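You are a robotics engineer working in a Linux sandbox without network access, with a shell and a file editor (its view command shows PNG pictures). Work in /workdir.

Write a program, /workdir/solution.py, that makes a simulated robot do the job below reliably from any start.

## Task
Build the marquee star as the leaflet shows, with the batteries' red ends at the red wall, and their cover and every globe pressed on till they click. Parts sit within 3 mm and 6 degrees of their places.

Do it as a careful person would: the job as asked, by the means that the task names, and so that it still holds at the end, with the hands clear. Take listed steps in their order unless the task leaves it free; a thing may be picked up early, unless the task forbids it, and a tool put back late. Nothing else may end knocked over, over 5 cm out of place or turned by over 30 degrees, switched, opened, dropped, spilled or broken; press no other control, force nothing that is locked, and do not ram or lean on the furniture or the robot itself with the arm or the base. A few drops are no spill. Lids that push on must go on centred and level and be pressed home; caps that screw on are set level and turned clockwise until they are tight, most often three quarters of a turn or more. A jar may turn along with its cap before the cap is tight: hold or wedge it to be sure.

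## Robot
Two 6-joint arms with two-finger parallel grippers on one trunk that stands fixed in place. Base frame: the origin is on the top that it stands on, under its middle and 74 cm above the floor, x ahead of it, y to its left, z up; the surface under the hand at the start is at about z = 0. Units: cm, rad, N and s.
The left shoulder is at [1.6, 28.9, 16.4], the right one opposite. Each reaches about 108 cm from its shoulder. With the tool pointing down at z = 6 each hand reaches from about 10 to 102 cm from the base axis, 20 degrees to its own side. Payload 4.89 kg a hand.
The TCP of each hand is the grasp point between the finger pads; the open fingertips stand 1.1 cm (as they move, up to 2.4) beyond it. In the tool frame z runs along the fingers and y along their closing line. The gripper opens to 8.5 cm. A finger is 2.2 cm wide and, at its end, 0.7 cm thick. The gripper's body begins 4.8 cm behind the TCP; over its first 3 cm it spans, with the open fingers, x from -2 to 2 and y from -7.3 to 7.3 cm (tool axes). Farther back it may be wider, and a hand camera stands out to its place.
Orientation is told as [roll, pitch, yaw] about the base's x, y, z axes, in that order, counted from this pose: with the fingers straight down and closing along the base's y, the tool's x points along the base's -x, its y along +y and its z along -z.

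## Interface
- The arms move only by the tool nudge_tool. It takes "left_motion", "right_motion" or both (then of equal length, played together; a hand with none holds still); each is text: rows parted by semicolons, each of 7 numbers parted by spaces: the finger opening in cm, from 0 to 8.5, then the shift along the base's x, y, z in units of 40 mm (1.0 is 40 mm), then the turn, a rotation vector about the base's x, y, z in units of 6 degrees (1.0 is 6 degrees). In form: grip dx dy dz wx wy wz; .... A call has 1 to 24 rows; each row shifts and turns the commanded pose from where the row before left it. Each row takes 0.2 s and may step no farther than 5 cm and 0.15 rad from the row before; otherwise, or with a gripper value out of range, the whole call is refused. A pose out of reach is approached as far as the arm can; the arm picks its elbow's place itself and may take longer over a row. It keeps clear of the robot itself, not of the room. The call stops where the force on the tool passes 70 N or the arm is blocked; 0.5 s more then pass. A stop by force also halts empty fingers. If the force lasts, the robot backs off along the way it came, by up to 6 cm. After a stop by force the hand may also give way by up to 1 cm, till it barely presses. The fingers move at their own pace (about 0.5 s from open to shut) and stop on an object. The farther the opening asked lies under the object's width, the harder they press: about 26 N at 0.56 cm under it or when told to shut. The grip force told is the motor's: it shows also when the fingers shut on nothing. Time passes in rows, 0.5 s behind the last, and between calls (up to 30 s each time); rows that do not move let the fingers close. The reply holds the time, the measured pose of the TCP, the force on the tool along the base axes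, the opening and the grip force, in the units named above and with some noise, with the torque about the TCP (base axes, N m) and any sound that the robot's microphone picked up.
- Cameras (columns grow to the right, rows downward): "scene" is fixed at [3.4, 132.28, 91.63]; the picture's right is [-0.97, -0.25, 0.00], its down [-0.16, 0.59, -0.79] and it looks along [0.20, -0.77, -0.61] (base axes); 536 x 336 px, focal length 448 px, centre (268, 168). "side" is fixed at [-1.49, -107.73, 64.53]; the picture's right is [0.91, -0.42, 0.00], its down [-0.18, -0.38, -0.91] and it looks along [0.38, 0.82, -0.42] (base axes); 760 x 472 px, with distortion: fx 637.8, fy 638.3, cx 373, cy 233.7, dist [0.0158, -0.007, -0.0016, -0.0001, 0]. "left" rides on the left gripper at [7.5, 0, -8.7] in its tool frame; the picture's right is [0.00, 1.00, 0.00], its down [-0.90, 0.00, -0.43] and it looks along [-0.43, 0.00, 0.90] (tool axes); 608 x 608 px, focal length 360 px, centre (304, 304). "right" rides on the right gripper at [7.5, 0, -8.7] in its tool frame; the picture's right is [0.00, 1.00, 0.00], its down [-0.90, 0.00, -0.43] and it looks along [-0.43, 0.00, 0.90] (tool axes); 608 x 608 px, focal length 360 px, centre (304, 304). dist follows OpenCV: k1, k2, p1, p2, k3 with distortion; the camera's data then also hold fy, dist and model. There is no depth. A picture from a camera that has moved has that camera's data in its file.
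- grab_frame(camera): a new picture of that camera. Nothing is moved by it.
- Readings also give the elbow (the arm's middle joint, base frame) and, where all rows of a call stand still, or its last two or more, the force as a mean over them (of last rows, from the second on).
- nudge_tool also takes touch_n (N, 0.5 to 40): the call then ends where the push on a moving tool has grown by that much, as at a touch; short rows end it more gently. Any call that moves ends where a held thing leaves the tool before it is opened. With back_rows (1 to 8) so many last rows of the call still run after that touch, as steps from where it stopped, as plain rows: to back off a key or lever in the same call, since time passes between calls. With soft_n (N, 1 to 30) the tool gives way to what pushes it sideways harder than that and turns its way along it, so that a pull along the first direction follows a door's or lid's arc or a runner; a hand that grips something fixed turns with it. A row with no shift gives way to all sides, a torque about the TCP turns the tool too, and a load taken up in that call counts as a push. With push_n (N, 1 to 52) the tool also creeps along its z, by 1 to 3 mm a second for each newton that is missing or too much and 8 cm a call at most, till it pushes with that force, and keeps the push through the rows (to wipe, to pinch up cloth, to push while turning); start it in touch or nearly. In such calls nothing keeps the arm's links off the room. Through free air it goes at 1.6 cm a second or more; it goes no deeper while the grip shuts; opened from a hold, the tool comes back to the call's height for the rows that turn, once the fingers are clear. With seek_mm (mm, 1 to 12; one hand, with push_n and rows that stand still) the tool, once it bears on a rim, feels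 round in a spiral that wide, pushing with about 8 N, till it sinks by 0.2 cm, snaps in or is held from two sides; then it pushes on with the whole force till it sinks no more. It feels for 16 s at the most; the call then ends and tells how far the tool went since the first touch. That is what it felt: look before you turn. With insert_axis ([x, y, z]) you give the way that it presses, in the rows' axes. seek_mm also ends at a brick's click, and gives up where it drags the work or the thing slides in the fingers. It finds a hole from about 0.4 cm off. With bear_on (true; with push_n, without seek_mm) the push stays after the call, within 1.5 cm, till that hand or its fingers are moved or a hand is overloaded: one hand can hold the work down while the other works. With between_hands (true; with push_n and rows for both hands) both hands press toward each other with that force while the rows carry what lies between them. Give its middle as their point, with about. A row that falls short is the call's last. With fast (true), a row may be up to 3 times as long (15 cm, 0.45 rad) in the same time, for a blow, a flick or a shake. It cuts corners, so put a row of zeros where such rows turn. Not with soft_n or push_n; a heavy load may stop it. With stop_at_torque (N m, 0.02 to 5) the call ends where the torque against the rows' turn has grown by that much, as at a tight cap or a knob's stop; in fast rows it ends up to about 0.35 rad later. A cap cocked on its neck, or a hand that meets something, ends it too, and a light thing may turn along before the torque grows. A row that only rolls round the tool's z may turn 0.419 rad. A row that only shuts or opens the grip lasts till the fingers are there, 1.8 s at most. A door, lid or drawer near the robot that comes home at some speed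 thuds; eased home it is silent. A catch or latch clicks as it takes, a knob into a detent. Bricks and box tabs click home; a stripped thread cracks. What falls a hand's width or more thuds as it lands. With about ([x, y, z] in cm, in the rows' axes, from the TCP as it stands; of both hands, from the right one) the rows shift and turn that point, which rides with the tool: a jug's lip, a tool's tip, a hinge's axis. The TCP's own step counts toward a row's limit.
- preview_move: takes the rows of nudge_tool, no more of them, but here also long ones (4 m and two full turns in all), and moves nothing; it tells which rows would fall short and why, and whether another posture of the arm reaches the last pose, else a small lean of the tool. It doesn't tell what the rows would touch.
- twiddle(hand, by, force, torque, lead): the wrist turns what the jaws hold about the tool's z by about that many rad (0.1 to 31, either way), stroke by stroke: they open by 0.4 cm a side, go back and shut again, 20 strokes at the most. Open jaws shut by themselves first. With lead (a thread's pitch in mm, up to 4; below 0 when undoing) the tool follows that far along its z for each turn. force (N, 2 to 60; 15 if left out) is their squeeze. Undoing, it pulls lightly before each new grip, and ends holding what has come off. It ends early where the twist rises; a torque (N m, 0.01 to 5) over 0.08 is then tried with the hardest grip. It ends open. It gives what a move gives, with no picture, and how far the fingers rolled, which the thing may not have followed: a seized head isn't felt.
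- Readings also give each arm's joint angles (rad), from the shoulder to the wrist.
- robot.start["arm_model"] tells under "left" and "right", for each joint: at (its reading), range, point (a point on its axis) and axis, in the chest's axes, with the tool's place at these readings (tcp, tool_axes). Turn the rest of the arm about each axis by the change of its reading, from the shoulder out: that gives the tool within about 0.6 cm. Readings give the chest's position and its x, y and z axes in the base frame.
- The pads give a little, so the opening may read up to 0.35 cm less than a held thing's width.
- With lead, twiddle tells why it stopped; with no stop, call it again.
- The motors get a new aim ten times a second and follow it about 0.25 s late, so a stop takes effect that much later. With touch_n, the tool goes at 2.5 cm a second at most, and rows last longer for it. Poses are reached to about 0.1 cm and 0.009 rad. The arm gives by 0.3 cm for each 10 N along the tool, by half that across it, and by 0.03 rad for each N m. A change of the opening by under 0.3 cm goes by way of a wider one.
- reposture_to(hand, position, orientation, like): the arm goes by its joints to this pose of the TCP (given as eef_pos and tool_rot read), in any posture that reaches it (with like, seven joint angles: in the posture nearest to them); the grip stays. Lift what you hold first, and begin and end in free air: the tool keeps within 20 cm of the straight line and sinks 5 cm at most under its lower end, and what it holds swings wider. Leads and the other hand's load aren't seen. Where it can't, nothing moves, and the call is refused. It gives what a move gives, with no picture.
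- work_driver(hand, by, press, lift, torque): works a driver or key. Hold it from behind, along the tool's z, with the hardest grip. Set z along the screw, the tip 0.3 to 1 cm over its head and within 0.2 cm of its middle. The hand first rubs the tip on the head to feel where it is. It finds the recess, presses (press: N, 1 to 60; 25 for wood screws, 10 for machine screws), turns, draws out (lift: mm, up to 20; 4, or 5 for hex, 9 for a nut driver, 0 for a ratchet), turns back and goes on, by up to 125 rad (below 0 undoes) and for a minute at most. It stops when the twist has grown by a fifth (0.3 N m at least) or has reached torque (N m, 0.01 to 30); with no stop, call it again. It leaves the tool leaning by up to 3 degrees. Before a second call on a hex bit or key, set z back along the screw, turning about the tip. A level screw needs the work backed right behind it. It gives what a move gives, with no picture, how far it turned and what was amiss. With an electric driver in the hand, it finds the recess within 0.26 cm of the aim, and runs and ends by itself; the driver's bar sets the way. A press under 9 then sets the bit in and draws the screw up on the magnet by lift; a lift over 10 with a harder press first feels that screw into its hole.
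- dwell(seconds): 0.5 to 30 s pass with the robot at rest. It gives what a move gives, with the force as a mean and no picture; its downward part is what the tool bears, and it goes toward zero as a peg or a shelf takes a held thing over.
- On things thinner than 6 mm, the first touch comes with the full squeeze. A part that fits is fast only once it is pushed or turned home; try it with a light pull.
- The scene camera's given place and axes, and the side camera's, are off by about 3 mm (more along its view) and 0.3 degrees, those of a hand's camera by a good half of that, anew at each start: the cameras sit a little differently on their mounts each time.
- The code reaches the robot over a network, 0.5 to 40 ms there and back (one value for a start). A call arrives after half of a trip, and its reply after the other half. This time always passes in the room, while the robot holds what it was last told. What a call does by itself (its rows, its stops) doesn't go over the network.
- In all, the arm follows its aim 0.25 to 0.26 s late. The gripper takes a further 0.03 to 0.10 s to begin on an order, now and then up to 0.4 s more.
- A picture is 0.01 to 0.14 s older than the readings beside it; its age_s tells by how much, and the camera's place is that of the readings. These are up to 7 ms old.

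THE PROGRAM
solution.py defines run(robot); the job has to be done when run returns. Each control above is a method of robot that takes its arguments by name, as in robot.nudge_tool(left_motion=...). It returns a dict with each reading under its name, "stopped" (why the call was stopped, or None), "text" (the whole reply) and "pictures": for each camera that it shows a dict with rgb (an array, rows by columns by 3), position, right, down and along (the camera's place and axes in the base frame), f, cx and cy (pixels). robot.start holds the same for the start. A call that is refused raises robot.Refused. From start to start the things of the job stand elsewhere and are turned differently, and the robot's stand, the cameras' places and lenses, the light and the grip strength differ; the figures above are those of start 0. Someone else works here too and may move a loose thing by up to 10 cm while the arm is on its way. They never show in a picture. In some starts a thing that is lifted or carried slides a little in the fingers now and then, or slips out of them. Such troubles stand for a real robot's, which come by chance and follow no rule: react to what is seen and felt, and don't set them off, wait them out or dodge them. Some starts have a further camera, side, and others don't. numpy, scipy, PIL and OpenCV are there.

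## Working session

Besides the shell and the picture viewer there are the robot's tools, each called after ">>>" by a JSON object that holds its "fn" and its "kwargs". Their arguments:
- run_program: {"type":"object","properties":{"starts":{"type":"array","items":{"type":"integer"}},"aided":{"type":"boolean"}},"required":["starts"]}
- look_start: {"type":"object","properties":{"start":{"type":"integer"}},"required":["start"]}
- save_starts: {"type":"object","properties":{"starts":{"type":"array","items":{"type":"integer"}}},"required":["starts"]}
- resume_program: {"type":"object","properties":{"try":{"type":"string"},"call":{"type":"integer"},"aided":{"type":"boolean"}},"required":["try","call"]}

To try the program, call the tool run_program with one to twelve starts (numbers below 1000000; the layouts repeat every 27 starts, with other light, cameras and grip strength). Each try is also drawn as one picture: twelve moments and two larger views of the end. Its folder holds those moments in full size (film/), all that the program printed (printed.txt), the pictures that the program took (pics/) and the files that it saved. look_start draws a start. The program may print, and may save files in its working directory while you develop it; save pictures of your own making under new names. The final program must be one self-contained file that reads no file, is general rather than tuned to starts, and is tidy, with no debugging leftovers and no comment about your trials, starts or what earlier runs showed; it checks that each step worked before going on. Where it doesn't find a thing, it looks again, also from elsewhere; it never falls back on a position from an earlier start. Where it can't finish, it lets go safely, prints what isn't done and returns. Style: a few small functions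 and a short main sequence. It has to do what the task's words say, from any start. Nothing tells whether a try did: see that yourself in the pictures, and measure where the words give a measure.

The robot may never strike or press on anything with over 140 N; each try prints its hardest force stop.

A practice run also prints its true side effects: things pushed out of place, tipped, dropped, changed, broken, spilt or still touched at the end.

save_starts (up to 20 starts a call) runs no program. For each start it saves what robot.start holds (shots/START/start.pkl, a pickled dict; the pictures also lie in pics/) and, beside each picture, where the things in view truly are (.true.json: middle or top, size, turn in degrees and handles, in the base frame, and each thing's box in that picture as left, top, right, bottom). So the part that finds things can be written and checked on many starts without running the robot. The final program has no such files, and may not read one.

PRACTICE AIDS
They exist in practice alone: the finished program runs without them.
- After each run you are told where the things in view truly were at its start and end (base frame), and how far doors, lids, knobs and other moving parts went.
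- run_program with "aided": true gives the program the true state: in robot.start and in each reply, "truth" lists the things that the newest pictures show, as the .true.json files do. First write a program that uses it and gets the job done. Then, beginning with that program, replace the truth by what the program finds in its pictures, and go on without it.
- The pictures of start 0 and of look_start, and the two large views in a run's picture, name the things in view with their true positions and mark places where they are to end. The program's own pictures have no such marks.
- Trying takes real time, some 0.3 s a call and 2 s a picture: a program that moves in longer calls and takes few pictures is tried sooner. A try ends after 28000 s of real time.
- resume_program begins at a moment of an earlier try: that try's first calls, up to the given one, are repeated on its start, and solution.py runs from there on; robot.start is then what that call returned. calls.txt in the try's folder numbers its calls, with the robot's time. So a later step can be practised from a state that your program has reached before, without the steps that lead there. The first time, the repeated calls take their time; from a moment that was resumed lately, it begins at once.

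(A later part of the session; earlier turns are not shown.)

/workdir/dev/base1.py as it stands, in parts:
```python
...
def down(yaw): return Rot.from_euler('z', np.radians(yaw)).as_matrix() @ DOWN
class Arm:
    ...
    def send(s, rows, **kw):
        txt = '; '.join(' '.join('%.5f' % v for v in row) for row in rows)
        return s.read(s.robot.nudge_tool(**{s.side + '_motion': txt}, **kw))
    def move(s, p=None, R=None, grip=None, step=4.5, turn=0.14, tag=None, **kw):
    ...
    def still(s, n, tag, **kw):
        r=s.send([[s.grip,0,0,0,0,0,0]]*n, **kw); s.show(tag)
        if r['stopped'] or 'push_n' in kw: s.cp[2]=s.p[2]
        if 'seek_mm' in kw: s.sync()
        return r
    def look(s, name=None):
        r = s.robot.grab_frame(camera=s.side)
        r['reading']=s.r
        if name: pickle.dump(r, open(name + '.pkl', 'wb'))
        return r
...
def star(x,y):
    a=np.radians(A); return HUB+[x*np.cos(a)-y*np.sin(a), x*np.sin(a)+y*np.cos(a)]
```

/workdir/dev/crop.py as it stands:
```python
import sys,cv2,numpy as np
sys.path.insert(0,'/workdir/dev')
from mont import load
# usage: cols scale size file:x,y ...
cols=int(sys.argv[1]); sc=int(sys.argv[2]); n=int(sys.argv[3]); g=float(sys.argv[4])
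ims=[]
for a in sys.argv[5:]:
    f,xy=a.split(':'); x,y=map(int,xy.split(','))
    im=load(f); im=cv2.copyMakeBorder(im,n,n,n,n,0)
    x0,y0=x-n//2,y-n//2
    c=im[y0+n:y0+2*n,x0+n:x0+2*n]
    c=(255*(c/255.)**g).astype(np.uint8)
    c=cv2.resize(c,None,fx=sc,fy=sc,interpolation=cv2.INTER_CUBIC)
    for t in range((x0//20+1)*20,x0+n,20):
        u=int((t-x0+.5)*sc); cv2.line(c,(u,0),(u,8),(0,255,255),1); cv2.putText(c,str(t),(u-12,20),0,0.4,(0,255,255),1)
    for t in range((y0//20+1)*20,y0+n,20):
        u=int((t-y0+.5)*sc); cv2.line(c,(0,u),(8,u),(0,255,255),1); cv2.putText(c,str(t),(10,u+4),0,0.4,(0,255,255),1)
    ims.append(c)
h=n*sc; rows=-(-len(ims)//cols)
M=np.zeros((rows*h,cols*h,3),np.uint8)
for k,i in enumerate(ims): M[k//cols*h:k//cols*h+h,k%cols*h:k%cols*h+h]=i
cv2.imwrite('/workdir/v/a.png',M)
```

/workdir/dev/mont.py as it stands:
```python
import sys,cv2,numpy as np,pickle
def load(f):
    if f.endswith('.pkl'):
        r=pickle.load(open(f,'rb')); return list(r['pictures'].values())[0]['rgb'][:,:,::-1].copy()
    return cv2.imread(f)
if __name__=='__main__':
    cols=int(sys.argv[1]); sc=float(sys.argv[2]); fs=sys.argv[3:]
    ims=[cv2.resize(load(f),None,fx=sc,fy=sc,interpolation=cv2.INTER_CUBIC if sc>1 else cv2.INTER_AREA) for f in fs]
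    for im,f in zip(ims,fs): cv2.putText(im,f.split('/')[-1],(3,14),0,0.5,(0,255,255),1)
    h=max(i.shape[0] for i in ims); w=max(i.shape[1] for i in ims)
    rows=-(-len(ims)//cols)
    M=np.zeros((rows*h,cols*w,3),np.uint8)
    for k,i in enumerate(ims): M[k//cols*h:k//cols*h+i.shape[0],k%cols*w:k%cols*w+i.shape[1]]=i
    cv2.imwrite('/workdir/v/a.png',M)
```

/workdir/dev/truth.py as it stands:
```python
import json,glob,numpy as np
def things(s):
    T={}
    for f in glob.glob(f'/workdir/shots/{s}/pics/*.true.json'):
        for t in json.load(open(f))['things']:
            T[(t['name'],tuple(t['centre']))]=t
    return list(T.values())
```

View /workdir/v/a.png

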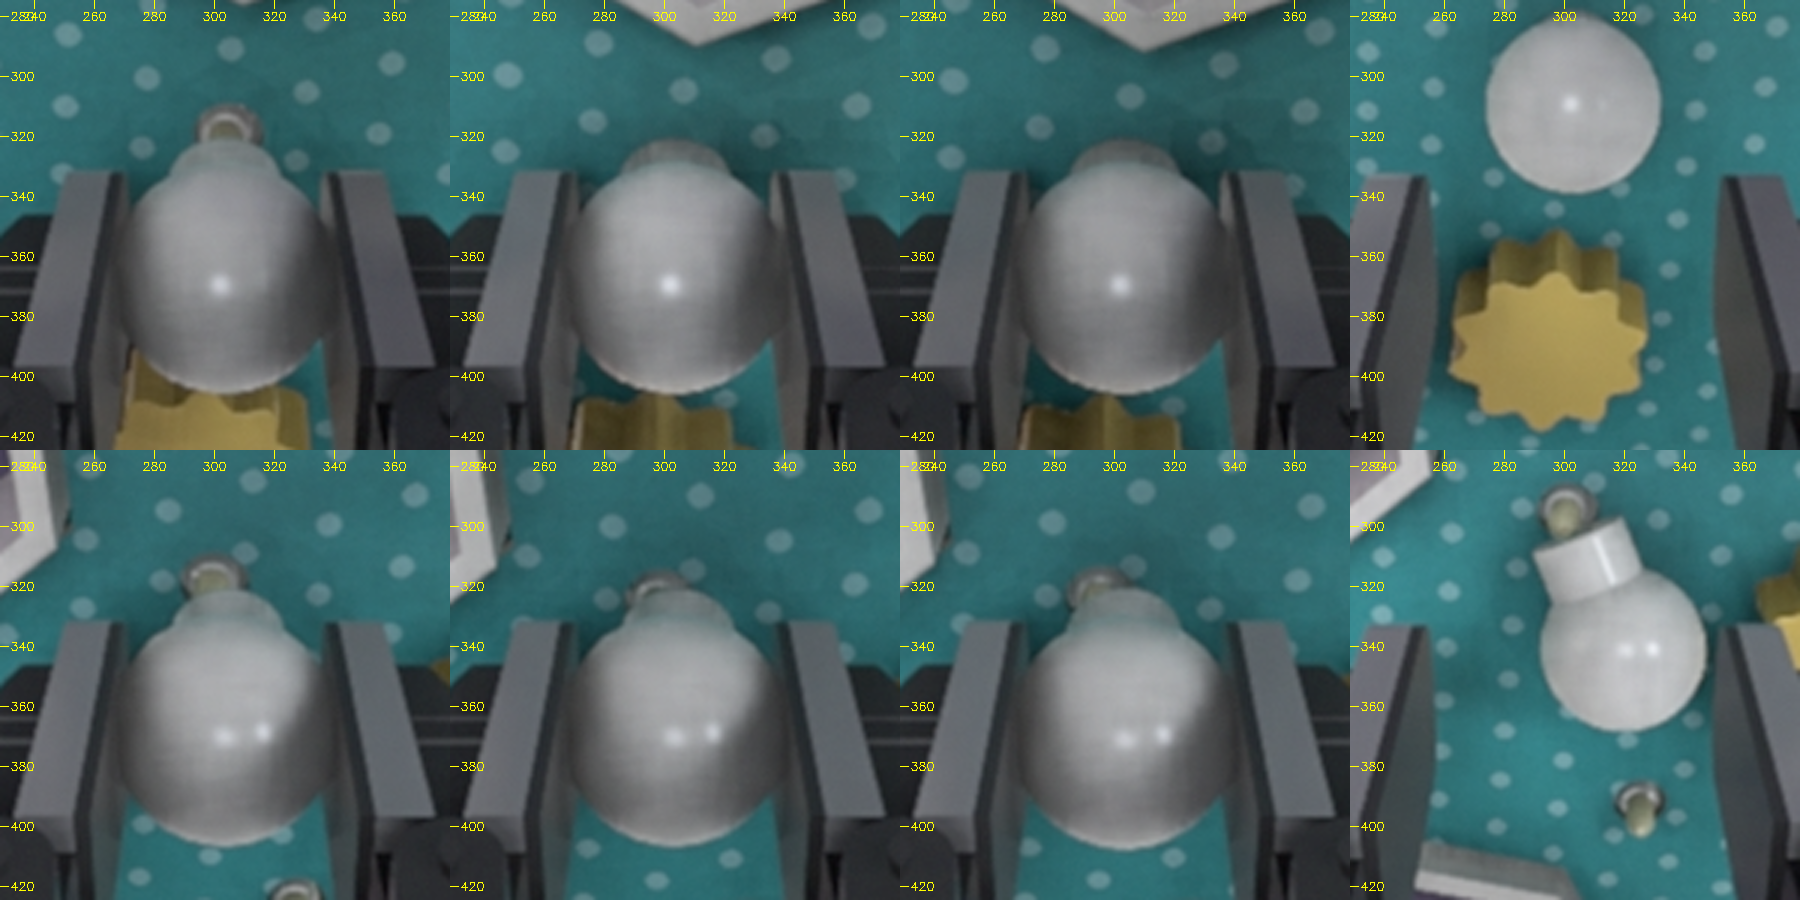

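```bash
cd /workdir; sed -n 1,22p runs/009_start0/calls.txt | tr '\n' ';'; sed -n 56,80p runs/009_start0/calls.txt | tr '\n' ';'; grep seek runs/009_start0/printed.txt; sed -i 's/l\[:110\]/l[:230]/' dev/base1.py
cat > dev/e8.py <<'E'
def run(robot):
    global HUB,A
    L, R = Arm(robot, 'left'), Arm(robot, 'right')
    L.move([40,45,34])
    HUB=np.array([30.43,16.1]); A=-5.15
    G=[([32.1,-11.5],4.1),([32.4,-16.3],4.1),([37.9,-15.9],4.1),([38.2,-20.7],4.1),([33.0,-25.9],4.1),([31.8,-6.7],4.1),([45.7,-4.3],3.5),([45.9,-12.5],3.5),([43.7,-31.2],3.5)]
    O=[(0,.15),(0,-.3),(.2,0),(-.3,0),(.3,.3),(0,0),(.1,.1),(-.15,.15),(0,.5)]
    for k,((p,z),off) in enumerate(zip(G,O)):
        R.move([*p,12],down(0),grip=3.6); R.z(z,step=.7); R.move(grip=0); R.z(11,step=2); R.look('g%d_0'%k)
        a=np.radians(180+72*k+(36 if k>4 else 0)); r=5.18 if k<5 else 10.27; q=star(r*np.cos(a),r*np.sin(a))
        R.move([*(q+off),11]); R.z(8.8,step=.4); print(k,q,off)
        R.z(6,step=.15,touch_n=2,tag='touch'); R.look('g%d_2'%k)
        r=R.still(5,'seek',push_n=12,seek_mm=5)
        if 'heard' not in r['text']: R.still(4,'push',push_n=16)
        R.look('g%d_3'%k)
        R.move(grip=3.4); R.z(12,step=1); t=R.look('g%d_4'%k)['truth']
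        print('    ',[(t['centre'],t['tilt']) for t in t if 'globe' in t['name'] and np.hypot(*(q-t['centre'][:2]))<3])
E
cat dev/base1.py dev/e8.py > solution.py
```

```text
1 2.4 s nudge_tool;2 4.5 s nudge_tool;3 7.0 s nudge_tool;4 10.4 s nudge_tool;5 11.3 s nudge_tool;6 12.6 s nudge_tool;7 12.6 s grab_frame;8 15.8 s nudge_tool;9 18.3 s nudge_tool;10 18.3 s grab_frame;11 20.9 s nudge_tool;12 20.9 s grab_frame;13 22.5 s nudge_tool;14 24.0 s nudge_tool;15 24.0 s grab_frame;16 25.4 s nudge_tool;17 27.3 s nudge_tool;18 27.3 s grab_frame;19 30.3 s nudge_tool;20 33.8 s nudge_tool;21 36.8 s nudge_tool;22 37.7 s nudge_tool;56 83.6 s grab_frame;57 86.1 s nudge_tool;58 87.6 s nudge_tool;59 87.6 s grab_frame;60 89.1 s nudge_tool;61 89.1 s grab_frame;62 90.5 s nudge_tool;63 90.5 s grab_frame;64 91.6 s nudge_tool;65 91.7 s grab_frame;66 93.3 s nudge_tool;67 93.4 s grab_frame;68 97.8 s nudge_tool;69 97.8 s grab_frame;70 99.6 s nudge_tool;71 99.6 s grab_frame;72 101.1 s nudge_tool;73 103.3 s nudge_tool;74 103.3 s grab_frame;75 105.6 s nudge_tool;76 107.0 s nudge_tool;77 109.9 s nudge_tool;78 110.9 s nudge_tool;79 112.2 s nudge_tool;80 112.2 s grab_frame;seek         97.8 [30.4  16.15  6.4 ] err [ 0.11  0.13 -0.99] [0.005, -0.002, -0.098] F [-0.6, -0.5, 1.4] o 3.39 25.5 ['the left tool went since the first touch: [0.09, 0.1, -0.96]', 'stopped in row 5 (left hand): it sank and bears again, or is held from two sides; the commanded pose is now th']
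```

>>> {"fn": "resume_program", "kwargs": {"try": "009_start0", "call": 73, "aided": true}}

```text
start 0: the program ran to its end; ended at 299 s after 131 calls; force stops 0; side effects: none; picture: runs/010_start0/film.png
truly, at the start (base frame, cm): marquee star middle [31.8, 16.0, 2.4], turned -95.0 degrees; star face middle [38.6, 56.2, 0.9], turned -85.0 degrees; green battery middle [23.9, -26.6, 0.7], turned -60.0 degrees; green battery middle [47.3, -20.2, 0.7], turned -78.0 degrees; battery cover middle [10.3, -16.7, 0.5], turned 11.0 degrees; pink globe middle [31.8, -6.7, 2.2], turned -86.0 degrees; white globe middle [32.1, -11.5, 2.2], turned -86.0 degrees; pink globe middle [27.3, -20.2, 1.2], turned -164.0 degrees; white globe middle [32.4, -16.3, 2.2], turned -86.0 degrees; pink globe middle [45.7, -4.3, 1.6], turned -50.0 degrees; white globe middle [33.0, -25.9, 2.2], turned -86.0 degrees; pink globe middle [45.9, -12.5, 1.6], turned -93.0 degrees; white globe middle [38.2, -20.7, 2.2], turned -86.0 degrees; pink globe middle [43.7, -31.2, 1.6], turned 151.0 degrees; white globe middle [37.9, -15.9, 2.2], turned -86.0 degrees; star leaflet middle [64.0, 2.3, 13.3], turned -80.0 degrees
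truly, at the end (base frame, cm): marquee star middle [31.7, 16.1, 2.4], turned -95.0 degrees; star face middle [31.6, 16.0, 4.5], turned -96.0 degrees; green battery middle [23.9, -26.6, 0.7], turned -60.0 degrees; battery cover middle [30.2, 16.2, 3.0], turned 85.0 degrees; pink globe middle [21.3, 11.0, 5.6], turned -85.0 degrees; white globe middle [25.0, 16.7, 5.6], turned -85.0 degrees; pink globe middle [27.3, -20.2, 1.2], turned -164.0 degrees; white globe middle [28.5, 10.6, 5.5], turned -85.0 degrees; pink globe middle [32.4, 6.2, 5.6], turned -49.0 degrees; white globe middle [30.0, 21.5, 5.5], turned -85.0 degrees; pink globe middle [40.5, 15.2, 5.6], turned -94.0 degrees; white globe middle [34.7, 18.9, 5.6], turned -86.0 degrees; pink globe middle [34.7, 26.6, 5.5], turned 151.0 degrees; white globe middle [35.0, 12.4, 5.5], turned -85.0 degrees; star leaflet middle [64.0, 2.3, 13.3], turned -80.0 degrees; battery rest middle [23.1, -8.0, 0.5], turned -90.0 degrees
t"]
seek         231.9 [21.46 11.01  7.35] err [-0.15  0.16 -0.81] [0.011, 0.002, 0.0] F [0.1, -0.3, 0.0] o 2.48 25.5 ['the right tool went since the first touch: [-0.24, 0.06, -0.78]', 'heard: snap', 'stopped in row 5 (right hand): it sank and bears again, or is held from two sides; the commanded pose is now the measured one']
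     [([21.3, 11.0, 5.6], 0)]
6 [32.71404175  6.08720552] (0.1, 0.1)
touch        246.9 [32.78  6.14  8.23] err [-0.01 -0.03  2.23] [0.0, -0.002, 0.001] F [0.3, 0.2, 0.8] o 2.44 25.4 ["stopped in row 6 (right hand): the force on the tool changed by as much as was asked; the commanded pose now lies on the row's line, as far along as the tool got"]
seek         251.2 [32.51  6.16  7.42] err [-0.28 -0.01 -0.81] [-0.004, 0.004, 0.0] F [-0.2, 0.7, 0.4] o 2.44 25.6 ['the right tool went since the first touch: [-0.31, -0.02, -0.77]', 'heard: snap', 'stopped in row 5 (right hand): it sank and bears again, or is held from two sides; the commanded pose is now the measured one']
     [([32.4, 6.2, 5.6], 0)]
7 [40.65854115 15.17812914] (-0.15, 0.15)
touch        268.3 [40.53 15.31  8.12] err [0.05 0.   2.12] [0.004, 0.002, 0.002] F [0.0, -0.8, 1.2] o 2.48 25.7 ["stopped in row 7 (right hand): the force on the tool changed by as much as was asked; the commanded pose now lies on the row's line, as far along as the tool got"]
seek         270.6 [40.44 15.22  7.44] err [-0.04 -0.09 -0.68] [0.005, -0.002, 0.002] F [-0.3, -0.1, 0.7] o 2.48 25.8 ['the right tool went since the first touch: [-0.07, -0.08, -0.58]', 'heard: snap', 'stopped in row 5 (right hand): it sank and bears again, or is held from two sides; the commanded pose is now the measured one']
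     [([40.5, 15.2, 5.6], 0)]
8 [34.46754434 25.54304695] (0, 0.5)
touch        288.1 [34.46 26.04  8.3 ] err [0.02 0.01 2.3 ] [0.002, 0.002, 0.002] F [-0.2, 0.7, 1.2] o 2.48 25.6 ["stopped in row 5 (right hand): the force on the tool changed by as much as was asked; the commanded pose now lies on the row's line, as far along as the tool got"]
seek         294.6 [34.51 26.55  7.48] err [ 0.07  0.52 -0.82] [0.003, -0.002, 0.002] F [-0.3, -0.4, 1.1] o 2.48 25.9 ['the right tool went since the first touch: [0.03, 0.53, -0.76]', 'stopped in row 5 (right hand): it sank and bears again, or is held from two sides; the commanded pose is now the measured one']
push         295.9 [34.51 26.56  7.47] err [ 0.    0.01 -0.01] [0.003, -0.003, 0.002] F [-2.2, -4.2, 17.3] o 2.48 25.6 []
     [([34.7, 26.6, 5.5], 1)]
```

```bash
cd /workdir; cat runs/010_start0/printed.txt | sed -E "s/'stopped in row [0-9]+ \(right hand\): the force on the tool changed[^']*'/TOUCH/" | cut -c1-330
```

```text
0 [25.27091108 16.56497479] (0, 0.15)
touch        117.9 [25.25 16.7   8.06] err [-0.02 -0.01  2.06] [-0.004, 0.0, 0.002] F [0.2, -0.8, 0.1] o 2.48 25.8 ["stopped in row 7 (right hand): the force on the tool changed by as much as was asked; the commanded pose now lies on the row's line, as far along as the tool got"]
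seek         123.9 [25.06 16.79  7.41] err [-0.21  0.08 -0.65] [-0.005, -0.002, 0.0] F [0.0, -0.2, 1.1] o 2.48 25.2 ['the right tool went since the first touch: [-0.2, 0.12, -0.11]', 'heard: snap', 'stopped in row 5 (right hand): it sank and bears again, or is held from two sides; the commanded pose is now the measured one']
     [([25.0, 16.8, 5.6], 0)]
1 [28.39353655 11.33709998] (0, -0.3)
touch        140.1 [28.44 11.    8.16] err [ 0.05 -0.02  2.16] [-0.005, -0.002, -0.002] F [-0.5, -0.1, 0.1] o 2.48 25.7 ["stopped in row 6 (right hand): the force on the tool changed by as much as was asked; the commanded pose now lies on the row's line, as far along as the tool got"]
seek         144.7 [28.58 10.63  7.37] err [ 0.19 -0.39 -0.79] [0.0, -0.005, 0.0] F [0.9, -0.5, 0.8] o 2.48 26.0 ['the right tool went since the first touch: [0.13, -0.38, -0.77]', 'stopped in row 5 (right hand): it sank and bears again, or is held from two sides; the commanded pose is now the measured one']
push         146.0 [28.59 10.64  7.35] err [ 0.01  0.01 -0.02] [-0.002, -0.005, -0.002] F [-2.3, -4.0, 15.3] o 2.48 25.4 []
     [([28.5, 10.6, 5.5], 1)]
2 [34.33048529 12.69139111] (0.2, 0)
touch        163.6 [34.56 12.64  8.2 ] err [ 0.05 -0.02  2.2 ] [-0.002, 0.002, 0.0] F [0.0, -0.5, 1.2] o 2.46 25.5 ["stopped in row 6 (right hand): the force on the tool changed by as much as was asked; the commanded pose now lies on the row's line, as far along as the tool got"]
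seek         168.5 [34.9  12.41  7.41] err [ 0.39 -0.25 -0.79] [-0.003, -0.007, 0.0] F [0.0, 0.0, 1.7] o 2.46 25.0 ['the right tool went since the first touch: [0.32, -0.22, -0.76]', 'stopped in row 5 (right hand): it sank and bears again, or is held from two sides; the commanded pose is now the measured one']
push         169.9 [34.91 12.42  7.39] err [ 0.01  0.01 -0.02] [-0.002, -0.007, 0.0] F [-2.5, -2.7, 14.7] o 2.46 26.0 []
     [([35.0, 12.4, 5.5], 1)]
3 [34.87709593 18.75626387] (-0.3, 0)
touch        186.6 [34.55 18.73  8.07] err [-0.01 -0.    2.07] [0.005, 0.0, 0.0] F [1.1, 0.1, 0.2] o 2.5 25.3 ["stopped in row 7 (right hand): the force on the tool changed by as much as was asked; the commanded pose now lies on the row's line, as far along as the tool got"]
seek         189.2 [34.71 18.85  7.29] err [ 0.15  0.12 -0.78] [0.007, 0.0, 0.0] F [1.3, 0.4, 1.0] o 2.5 26.2 ['the right tool went since the first touch: [0.14, 0.08, -0.73]', 'heard: snap', 'stopped in row 5 (right hand): it sank and bears again, or is held from two sides; the commanded pose is now the measured one']
     [([34.7, 18.9, 5.6], 0)]
4 [29.27797115 21.15027024] (0.3, 0.3)
touch        205.8 [29.59 21.44  8.17] err [ 0.01 -0.01  2.17] [0.0, 0.0, 0.0] F [0.9, -0.1, -0.5] o 2.5 26.1 ["stopped in row 6 (right hand): the force on the tool changed by as much as was asked; the commanded pose now lies on the row's line, as far along as the tool got"]
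seek         210.2 [29.93 21.53  7.36] err [ 0.35  0.08 -0.81] [0.007, -0.009, 0.0] F [0.3, -0.3, 1.9] o 2.5 25.8 ['the right tool went since the first touch: [0.28, 0.02, -0.77]', 'stopped in row 5 (right hand): it sank and bears again, or is held from two sides; the commanded pose is now the measured one']
push         211.6 [29.94 21.55  7.35] err [ 0.01  0.02 -0.01] [0.005, -0.009, 0.0] F [-2.0, -2.1, 16.6] o 2.5 25.9 []
     [([30.0, 21.6, 5.5], 1)]
5 [21.61307428 10.83362355] (0, 0)
touch        227.9 [21.69 10.95  8.16] err [0.08 0.1  2.16] [0.002, -0.002, 0.002] F [0.9, -0.1, 1.4] o 2.48 25.7 ["stopped in row 7 (right hand): the force on the tool changed by as much as was asked; the commanded pose now lies on the row's line, as far along as the tool got"]
seek         231.9 [21.46 11.01  7.35] err [-0.15  0.16 -0.81] [0.011, 0.002, 0.0] F [0.1, -0.3, 0.0] o 2.48 25.5 ['the right tool went since the first touch: [-0.24, 0.06, -0.78]', 'heard: snap', 'stopped in row 5 (right hand): it sank and bears again, or is held from two sides; the commanded pose is now the measured one']
     [([21.3, 11.0, 5.6], 0)]
6 [32.71404175  6.08720552] (0.1, 0.1)
touch        246.9 [32.78  6.14  8.23] err [-0.01 -0.03  2.23] [0.0, -0.002, 0.001] F [0.3, 0.2, 0.8] o 2.44 25.4 ["stopped in row 6 (right hand): the force on the tool changed by as much as was asked; the commanded pose now lies on the row's line, as far along as the tool got"]
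seek         251.2 [32.51  6.16  7.42] err [-0.28 -0.01 -0.81] [-0.004, 0.004, 0.0] F [-0.2, 0.7, 0.4] o 2.44 25.6 ['the right tool went since the first touch: [-0.31, -0.02, -0.77]', 'heard: snap', 'stopped in row 5 (right hand): it sank and bears again, or is held from two sides; the commanded pose is now the measured one']
     [([32.4, 6.2, 5.6], 0)]
7 [40.65854115 15.17812914] (-0.15, 0.15)
touch        268.3 [40.53 15.31  8.12] err [0.05 0.   2.12] [0.004, 0.002, 0.002] F [0.0, -0.8, 1.2] o 2.48 25.7 ["stopped in row 7 (right hand): the force on the tool changed by as much as was asked; the commanded pose now lies on the row's line, as far along as the tool got"]
seek         270.6 [40.44 15.22  7.44] err [-0.04 -0.09 -0.68] [0.005, -0.002, 0.002] F [-0.3, -0.1, 0.7] o 2.48 25.8 ['the right tool went since the first touch: [-0.07, -0.08, -0.58]', 'heard: snap', 'stopped in row 5 (right hand): it sank and bears again, or is held from two sides; the commanded pose is now the measured one']
     [([40.5, 15.2, 5.6], 0)]
8 [34.46754434 25.54304695] (0, 0.5)
touch        288.1 [34.46 26.04  8.3 ] err [0.02 0.01 2.3 ] [0.002, 0.002, 0.002] F [-0.2, 0.7, 1.2] o 2.48 25.6 ["stopped in row 5 (right hand): the force on the tool changed by as much as was asked; the commanded pose now lies on the row's line, as far along as the tool got"]
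seek         294.6 [34.51 26.55  7.48] err [ 0.07  0.52 -0.82] [0.003, -0.002, 0.002] F [-0.3, -0.4, 1.1] o 2.48 25.9 ['the right tool went since the first touch: [0.03, 0.53, -0.76]', 'stopped in row 5 (right hand): it sank and bears again, or is held from two sides; the commanded pose is now the measured one']
push         295.9 [34.51 26.56  7.47] err [ 0.    0.01 -0.01] [0.003, -0.003, 0.002] F [-2.2, -4.2, 17.3] o 2.48 25.6 []
     [([34.7, 26.6, 5.5], 1)]
```

```bash
cd /workdir; cat > dev/e9.py <<'E'
def run(robot):
    L, R = Arm(robot, 'left'), Arm(robot, 'right')
    L.move([40,45,34])
    R.move([30,10,14],down(0)); R.z(11,step=.4)
    def seq(tag,d,n,rows=1):
        o=[]
        for i in range(n):
            R.cp=R.cp+d
            R.send([[R.grip,*(np.array(d)/4/rows),0,0,0]]*rows); o.append(R.p-R.cp)
        o=(np.array(o)*100).round().astype(int)
        print(tag); [print('   ',a,' '.join('%4d'%v for v in o[:,i])) for i,a in enumerate('xyz')]
    seq('still',[0,0,0],24)
    seq('x+.02',[.02,0,0],20)
    seq('y+.02',[0,.02,0],20)
    seq('z-.1',[0,0,-.1],20)
    seq('z+.5',[0,0,.5],4)
    seq('z-.3 x3',[0,0,-.3],7,3)
    seq('still',[0,0,0],12)
    seq('still5',[0,0,0],12,5)
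    print(R.r['text'])
E
cat dev/base1.py dev/e9.py > solution.py
```

```text
(no output)
```

>>> {"fn": "resume_program", "kwargs": {"try": "009_start0", "call": 73, "aided": true}}

```text
start 0: the program ran to its end; ended at 210 s after 122 calls; force stops 0; side effects: none; picture: runs/011_start0/film.png
truly, at the start (base frame, cm): marquee star middle [31.8, 16.0, 2.4], turned -95.0 degrees; star face middle [38.6, 56.2, 0.9], turned -85.0 degrees; green battery middle [23.9, -26.6, 0.7], turned -60.0 degrees; green battery middle [47.3, -20.2, 0.7], turned -78.0 degrees; battery cover middle [10.3, -16.7, 0.5], turned 11.0 degrees; pink globe middle [31.8, -6.7, 2.2], turned -86.0 degrees; white globe middle [32.1, -11.5, 2.2], turned -86.0 degrees; pink globe middle [27.3, -20.2, 1.2], turned -164.0 degrees; white globe middle [32.4, -16.3, 2.2], turned -86.0 degrees; pink globe middle [45.7, -4.3, 1.6], turned -50.0 degrees; white globe middle [33.0, -25.9, 2.2], turned -86.0 degrees; pink globe middle [45.9, -12.5, 1.6], turned -93.0 degrees; white globe middle [38.2, -20.7, 2.2], turned -86.0 degrees; pink globe middle [43.7, -31.2, 1.6], turned 151.0 degrees; white globe middle [37.9, -15.9, 2.2], turned -86.0 degrees; star leaflet middle [64.0, 2.3, 13.3], turned -80.0 degrees
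truly, at the end (base frame, cm): marquee star middle [31.8, 16.0, 2.4], turned -95.0 degrees; star face middle [31.7, 15.9, 4.5], turned -95.0 degrees; green battery middle [23.9, -26.6, 0.7], turned -60.0 degrees; pink globe middle [31.8, -6.7, 2.2], turned -86.0 degrees; white globe middle [32.1, -11.5, 2.2], turned -86.0 degrees; pink globe middle [27.3, -20.2, 1.2], turned -164.0 degrees; white globe middle [32.4, -16.3, 2.2], turned -86.0 degrees; pink globe middle [45.7, -4.3, 1.6], turned -50.0 degrees; white globe middle [33.0, -25.9, 2.2], turned -86.0 degrees; pink globe middle [45.9, -12.5, 1.6], turned -93.0 degrees; white globe middle [38.2, -20.7, 2.2], turned -86.0 degrees; pink globe middle [43.7, -31.2, 1.6], turned 151.0 degrees; white globe middle [37.9, -15.9, 2.2], turned -86.0 degrees; battery rest middle [23.1, -8.0, 0.5], turned -90.0 degrees; globe holder middle [35.1, -16.1, 0.6], turned -86.0 degrees; star leaflet middle [64.0, 2.3, 13.3], turned -80.0 degrees
1   -1   -1   -1   -1   -1   -1   -1   -1   -1   -1   -1   -1
x+.02
    x   -3   -5   -8  -10  -12   -2   -5   -6   -9  -10   -2    0    5    3    1   -1   -3   -5   -7   -9
    y    0    0    0    0    0    3    3    3    3    3    5   -4   -2   -2   -3   -3   -3   -3   -3   -3
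    z  -10   -9    2    1    1  -10  -10   -1   -2   -1   -1   -6   -4   -4  -12  -12  -12  -12  -12  -12
y+.02
    x    2    2    2    3   -2   -2   -2   -2   -3   -3   -3   -3   -5   -5   -5   -1   -2   -2   -2   -2
    y   -3   -5   -7   -9   -1   -3   -5   -7    1   -1   -3   -5    4    2    0    2   -1   -3    4    2
    z  -13  -13  -13   -2   -3   -3   -3   -3   -5   -5   -5   -5   -5   -6   -6   -8   -9   -9  -10  -11
z-.1
    x   -1   -3   -3   -3   -2   -2   -2    5   -6   -1   -2   -2   -3   -3   -3   -2   -2   -1   -1   -1
    y   -7   -6   -4   -3   -6   -5   -5   -3   -5   -5   -5   -4    1    0    0    2    0    1   -1    2
    z  -17  -16  -15   -4   -6   -7   -7  -13  -13   -8  -11   -9   -8  -11    0   -6   -9   -6   -9   -8
z+.5
    x   -3   -3   -2   -1
    y   -1   -1    4    9
    z  -10  -16   -7   -5
z-.3 x3
    x   -1  -13   -5   -2   -6   -6    2
    y    6    5    3  -10    2    2   -2
    z   -8   -9  -11  -10   -6   -7   -3
still
    x    2    2    2    2    2    2    2    2    2    2    2    2
    y   -3   -3   -3   -3   -3   -3   -3   -3   -3   -3   -3   -3
    z   -4   -4   -3   -4   -3   -4   -3   -4   -4   -4   -4   -3
still5
    x    2    2    2    2    2    2    2    2    2    2    2    2
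    y   -3   -3   -3   -3   -3   -3   -3   -3   -3   -3   -3   -3
    z   -3   -4   -4   -4   -4   -4   -4   -4   -4   -4   -4   -4
t: 209.9
left_eef_pos: [39.89, 44.86, 34.21]
left_tool_rot: [-0.019, -0.03, -0.093]
left_contact_force: [0.1, 0.6, -0.1]
left_mean force: [0.17, -0.18, -0.04]
left_wrist_torque: [0.0, 0.02, 0.0]
left_opening: 4.99
left_gripper_force: 0.0
left_joint angles: [-0.515, -0.449, 0.0, 1.929, 1.494, 1.539, -0.609]
left_elbow: [-9.55, 32.22, 54.79]
right_eef_pos: [30.43, 10.36, 8.85]
right_tool_rot: [-0.002, 0.0, 0.002]
right_contact_force: [-0.6, 0.1, -0.3]
right_mean force: [-0.15, 0.16, -0.06]
right_wrist_torque: [0.0, 0.0, -0.01]
right_opening: 2.01
right_gripper_force: 0.0
right_joint angles: [0.901, 0.353, 0.0, 1.852, 2.203, 1.573, 0.899]
right_elbow: [14.71, -29.89, 56.43]
right joints allow a turn about the tool's z of: [2.094, -3.84]
chest position: [0.01, 0.01, 16.41]
chest axes: [[1.0, 0.0, 0.0], [0.0, 1.0, 0.0], [0.0, 0.0, 1.0]]
```

```bash
cd /workdir; python3 dev/crop.py 5 1 360 0.8 runs/007_start0/{b0_0,b0_1,b0_3,b0_4,c0,c1,c2,c3}.pkl:304,340 runs/006_start0/b1_{1,4}.pkl:304,340; cp v/a.png v/b.png; python3 dev/mont.py 7 0.4 shots/{0..26}/pics/000_right.png
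```

```text
(no output)
```

View /workdir/v/b.png

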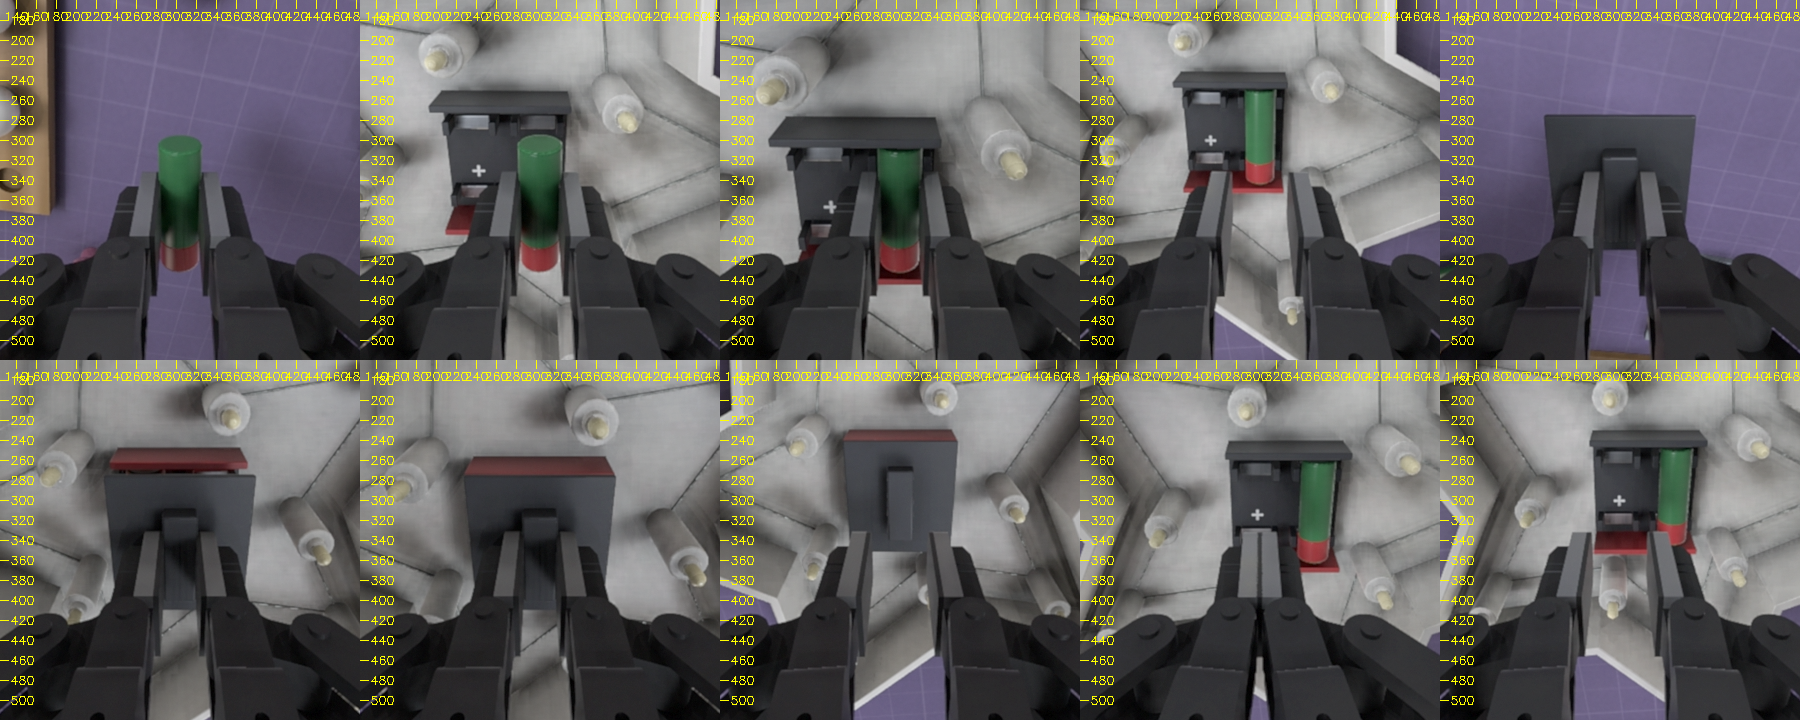

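View /workdir/v/a.png

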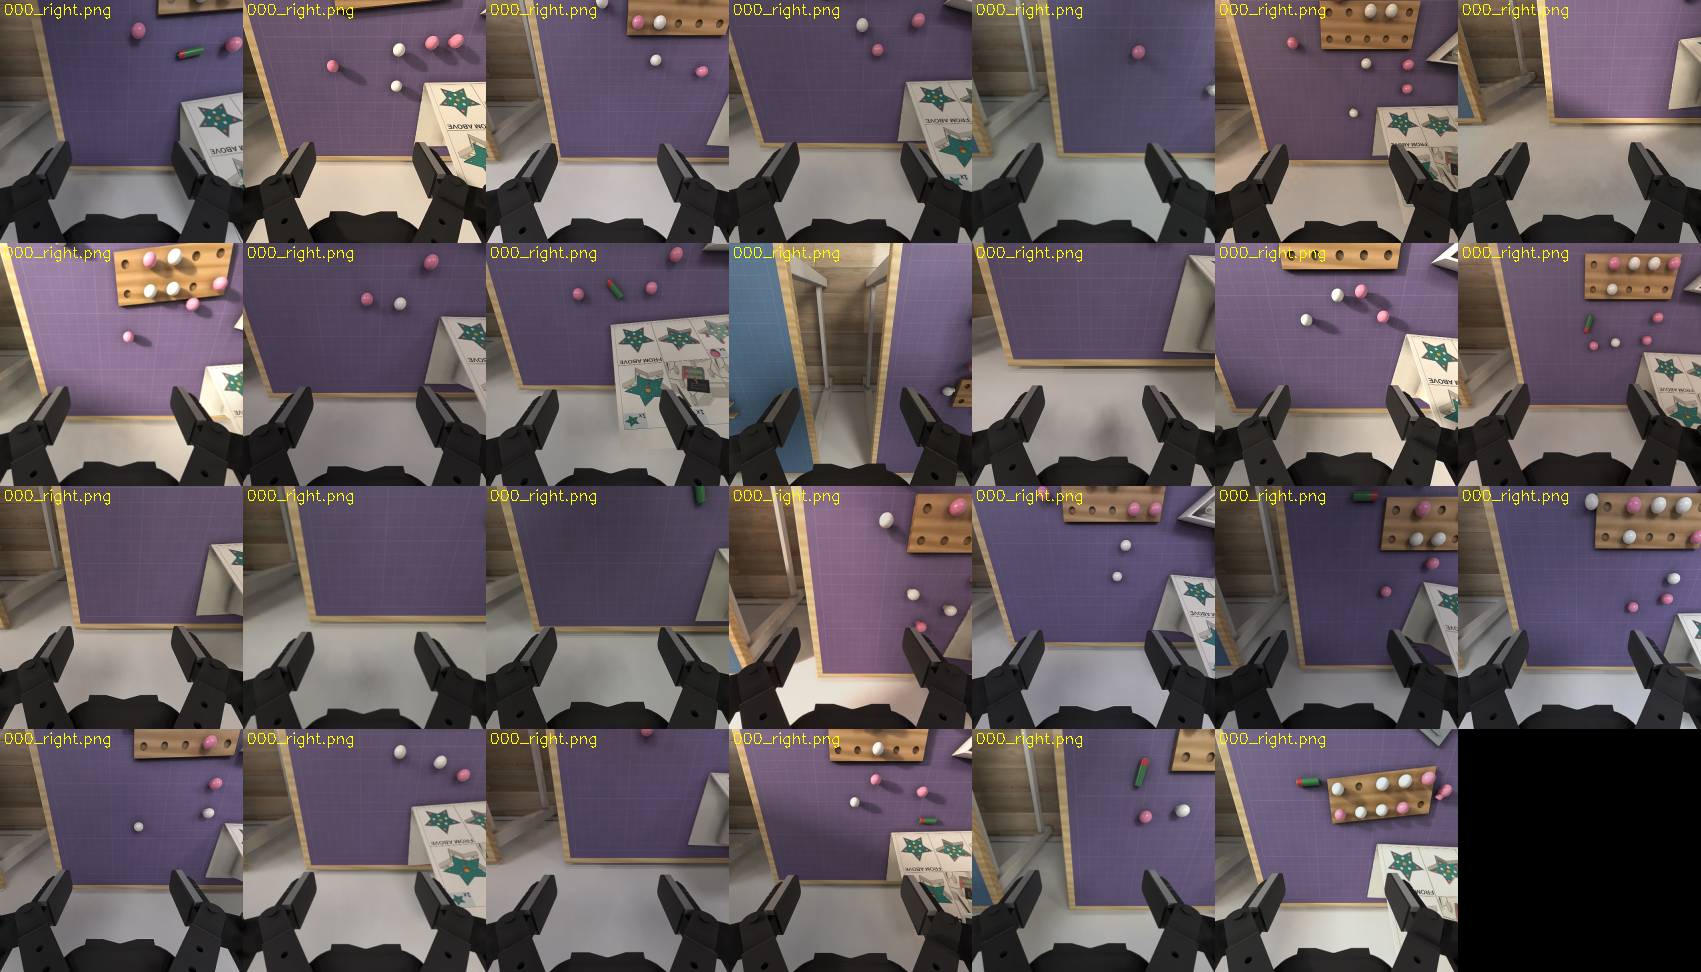

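```bash
cd /workdir; python3 - <<'E'
import sys,pickle; sys.path.insert(0,'dev')
from truth import *
s=pickle.load(open('shots/0/start.pkl','rb'))
m=s['arm_model']['right']; print(m)
for k in range(27):
    o=[]
    for t in things(k):
        c=np.array(t['centre']); d=c[:2]-[6,-42]; r=np.hypot(*d); ph=np.degrees(np.arctan2(d[1],d[0]))
        if r<27: o.append('%s r%.0f ph%.0f ax%s'%(t['name'].split()[-1][:3]+('L' if t['tilt'] else ''),r,ph,'%.0f'%((t['yaw']-ph+90)%180-90) if 'globe' not in t['name'] or t['tilt'] else '-'))
    if o: print(k,'; '.join(o))
E
```

```text
{'at': [-0.11921, -0.011, 0.0, 1.83172, 1.82073, 1.5708, -0.11921], 'range': [[-2.96706, 2.96706], [-1.65806, 1.95477], [0.0, 0.0], [0.03491, 2.86234], [-1.15192, 4.76475], [-2.96706, 2.96706], [-3.05433, 3.05433]], 'point': [[6.0, -42.0, 0.0], [7.64, -28.3, 0.0], [7.64, -28.3, 0.0], [5.62, -41.25, 42.5], [43.33, -45.77, 32.81], [44.84, -33.16, 32.81], [54.77, -34.35, 22.81]], 'axis': [[0.0, 0.0, 1.0], [0.119, 0.9929, 0.0], [0.0, 0.0, 0.0], [0.119, 0.9929, 0.0], [-0.119, -0.9929, 0.0], [-0.9929, 0.119, 0.0], [0.0, 0.0, -1.0]], 'slides': [False, False, False, False, False, False, False], 'tcp': [54.77, -34.35, 8.6], 'tool_axes': [[-1.0, 0.0, 0.0], [0.0, 1.0, 0.0], [0.0, 0.0, -1.0]]}
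0 bat r24 ph41 ax79; cov r26 ph80 ax-69
2 bat r16 ph67 ax-26; cov r21 ph38 ax50; glo r25 ph20 ax-
3 bat r21 ph36 ax-17
4 bat r14 ph46 ax-67; cov r23 ph39 ax65; glo r23 ph4 ax-
5 cov r16 ph66 ax-1; glo r25 ph18 ax-; glo r19 ph9 ax-
6 bat r15 ph74 ax-55; glo r19 ph48 ax-; glo r23 ph27 ax-
7 bat r26 ph84 ax-28; cov r23 ph46 ax-17; glo r26 ph8 ax-
8 cov r22 ph74 ax-77
9 glo r24 ph37 ax-
10 bat r12 ph-37 ax-85; bat r15 ph98 ax66; cov r16 ph9 ax-9; glo r27 ph1 ax-; glo r22 ph2 ax-; glo r21 ph-14 ax-
11 glo r20 ph57 ax-
12 cov r25 ph66 ax89; glo r19 ph20 ax-
13 bat r20 ph44 ax-53; cov r25 ph67 ax42; glo r16 ph28 ax-
14 bat r18 ph53 ax7; cov r26 ph74 ax4; glo r25 ph14 ax-
15 bat r17 ph43 ax-19; cov r24 ph70 ax40
16 cov r19 ph106 ax-75; glo r12 ph43 ax-; glo r22 ph82 ax-; glo r15 ph2 ax-; gloL r25 ph-2 ax12
17 bat r21 ph15 ax8; cov r15 ph54 ax45
18 cov r24 ph76 ax10; glo r24 ph33 ax-
19 bat r25 ph9 ax81; cov r17 ph51 ax58; glo r26 ph71 ax-; glo r26 ph36 ax-
20 cov r21 ph70 ax73; glo r26 ph5 ax-
21 bat r21 ph41 ax43; bat r20 ph69 ax86; glo r25 ph17 ax-
22 cov r21 ph58 ax-63; glo r25 ph8 ax-
23 bat r25 ph9 ax78; cov r26 ph65 ax-42; glo r18 ph37 ax-
24 glo r22 ph48 ax-; glo r26 ph29 ax-
26 glo r25 ph65 ax-
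```

```bash
cd /workdir; ls runs/010_start0/pics | head -12; cat runs/010_start0/pics/$(ls runs/010_start0/pics | grep right.json | tail -1); df -h . | tail -1; python3 - <<'E'
import pickle,numpy as np
r=pickle.load(open('runs/010_start0/g0_0.pkl','rb')); print({k:v for k,v in r['pictures']['right'].items() if k!='rgb'})
for k in range(27):
    s=pickle.load(open(f'shots/{k}/start.pkl','rb')); print(k,s['left_eef_pos'],s['left_tool_rot'],s['right_eef_pos'],s['right_tool_rot'],s['pictures']['right']['f'],s['pictures']['right']['rgb'].shape,s['pictures']['right'].get('dist'),s['pictures']['left'].get('dist'),s['arm_model']['right']['point'][0])
E
```

```text
100_right.json
100_right.png
105_right.json
105_right.png
108_right.json
108_right.png
111_right.json
111_right.png
117_right.json
117_right.png
122_right.json
122_right.png
{"position": [27.05, 26.52, 19.9], "right": [-0.0012, 1.0, 0.0046], "down": [0.902, -0.001, 0.4319], "along": [0.4319, 0.0046, -0.902], "f": 359.7, "cx": 304.0, "cy": 304.0, "age_s": 0.032}/dev/vda        252G  1.8G   80G   3% /
{'position': array([ 24.54, -11.4 ,  19.76]), 'right': array([-5.e-04,  1.e+00, -7.e-04]), 'down': array([9.028e-01, 8.000e-04, 4.303e-01]), 'along': array([ 4.303e-01, -4.000e-04, -9.028e-01]), 'f': 359.7, 'cx': 304.0, 'cy': 304.0, 'age_s': 0.05}
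0 [54.93, 11.47, 33.86] [0.0, 0.0, 0.0] [54.77, -34.36, 24.99] [0.0, 0.0, 0.0] 359.7 (608, 608, 3) None None [6.0, -42.0, 0.0]
1 [51.42, 22.46, 31.26] [0.0, 0.0, 0.0] [56.32, -25.46, 27.86] [0.0, 0.0, 0.0] 359.7 (608, 608, 3) None None [6.0, -42.0, 0.0]
2 [63.96, 10.06, 27.47] [0.0, 0.0, 0.0] [51.91, -43.11, 32.46] [0.0, 0.0, 0.0] 359.7 (608, 608, 3) None None [6.0, -42.0, 0.0]
3 [67.41, 37.94, 25.43] [0.0, 0.0, 0.0] [58.51, -20.9, 31.91] [0.0, 0.0, 0.0] 359.7 (608, 608, 3) None None [6.0, -42.0, 0.0]
4 [56.04, 2.82, 35.31] [0.0, 0.0, 0.0] [57.69, -50.65, 27.8] [0.0, 0.0, 0.0] 359.7 (608, 608, 3) None None [6.0, -42.0, 0.0]
5 [55.08, 10.69, 30.66] [0.0, 0.0, 0.0] [48.95, -34.33, 34.74] [0.0, 0.0, 0.0] 359.7 (608, 608, 3) None None [6.0, -42.0, 0.0]
6 [55.01, 11.05, 34.5] [0.0, 0.0, 0.0] [61.96, -41.93, 33.95] [0.0, 0.0, 0.0] 359.7 (608, 608, 3) None None [6.0, -42.0, 0.0]
7 [51.34, 22.62, 35.64] [0.0, 0.0, 0.0] [49.17, -27.01, 28.1] [0.0, 0.0, 0.0] 359.7 (608, 608, 3) None None [6.0, -42.0, 0.0]
8 [53.2, 17.84, 30.61] [0.0, 0.0, 0.0] [53.58, -16.61, 28.38] [0.0, 0.0, 0.0] 359.7 (608, 608, 3) None None [6.0, -42.0, 0.0]
9 [65.23, 44.67, 32.41] [0.0, 0.0, 0.0] [53.73, -16.15, 32.71] [0.0, 0.0, 0.0] 359.7 (608, 608, 3) None None [6.0, -42.0, 0.0]
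10 [46.9, -7.38, 26.77] [0.0, 0.0, 0.0] [16.52, -80.56, 27.71] [0.0, 0.0, 0.0] 359.7 (608, 608, 3) None None [6.0, -42.0, 0.0]
11 [58.37, 19.05, 24.96] [0.0, 0.0, 0.0] [66.46, -24.51, 24.79] [0.0, 0.0, 0.0] 359.7 (608, 608, 3) None None [6.0, -42.0, 0.0]
12 [64.38, 34.29, 27.52] [0.0, 0.0, 0.0] [53.41, -17.14, 26.86] [0.0, 0.0, 0.0] 359.7 (608, 608, 3) None None [6.0, -42.0, 0.0]
13 [53.88, 15.69, 32.45] [0.0, 0.0, 0.0] [47.4, -29.98, 35.2] [0.0, 0.0, 0.0] 359.7 (608, 608, 3) None None [6.0, -42.0, 0.0]
14 [55.45, 8.46, 34.15] [0.0, 0.0, 0.0] [62.5, -37.28, 28.67] [-0.002, -0.002, 0.0] 359.7 (608, 608, 3) None None [6.0, -42.0, 0.0]
15 [61.1, 21.8, 28.68] [0.0, 0.0, 0.0] [62.98, -32.19, 24.71] [0.0, 0.0, 0.0] 359.7 (608, 608, 3) None None [6.0, -42.0, 0.0]
16 [56.09, 1.38, 33.6] [0.0, 0.0, 0.0] [57.74, -40.16, 27.11] [0.0, 0.0, 0.0] 359.7 (608, 608, 3) None None [6.0, -42.0, 0.0]
17 [55.99, 3.62, 25.41] [0.0, 0.0, 0.0] [45.25, -45.75, 25.28] [0.0, 0.0, 0.0] 359.7 (608, 608, 3) None None [6.0, -42.0, 0.0]
18 [58.69, 13.35, 31.56] [0.0, 0.0, 0.0] [51.94, -21.12, 33.42] [0.002, -0.002, 0.0] 359.7 (608, 608, 3) None None [6.0, -42.0, 0.0]
19 [55.47, 8.39, 29.93] [0.0, 0.0, 0.0] [45.87, -43.78, 28.34] [0.0, 0.0, 0.0] 359.7 (608, 608, 3) None None [6.0, -42.0, 0.0]
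20 [60.64, 1.12, 26.42] [0.0, 0.0, 0.0] [46.34, -42.03, 27.47] [0.0, 0.0, 0.0] 359.7 (608, 608, 3) None None [6.0, -42.0, 0.0]
21 [64.66, 17.23, 26.88] [0.0, 0.0, 0.0] [52.53, -29.86, 32.47] [0.0, 0.0, 0.0] 359.7 (608, 608, 3) None None [6.0, -42.0, 0.0]
22 [60.11, 21.92, 27.03] [0.0, 0.0, 0.0] [60.59, -31.56, 33.14] [0.0, 0.0, 0.0] 359.7 (608, 608, 3) None None [6.0, -42.0, 0.0]
23 [53.36, 17.27, 32.4] [0.0, 0.0, 0.0] [64.37, -38.21, 31.88] [-0.002, 0.0, 0.0] 359.7 (608, 608, 3) None None [6.0, -42.0, 0.0]
24 [61.7, 34.36, 35.14] [0.0, 0.0, 0.0] [53.09, -18.17, 35.32] [0.0, 0.0, 0.0] 359.7 (608, 608, 3) None None [6.0, -42.0, 0.0]
25 [55.12, 10.62, 26.97] [0.0, 0.0, 0.0] [50.01, -44.25, 25.32] [0.0, 0.0, 0.0] 359.7 (608, 608, 3) None None [6.0, -42.0, 0.0]
26 [52.73, 19.16, 25.46] [0.0, 0.0, 0.0] [48.98, -27.35, 27.83] [0.0, 0.0, 0.0] 359.7 (608, 608, 3) None None [6.0, -42.0, 0.0]
```

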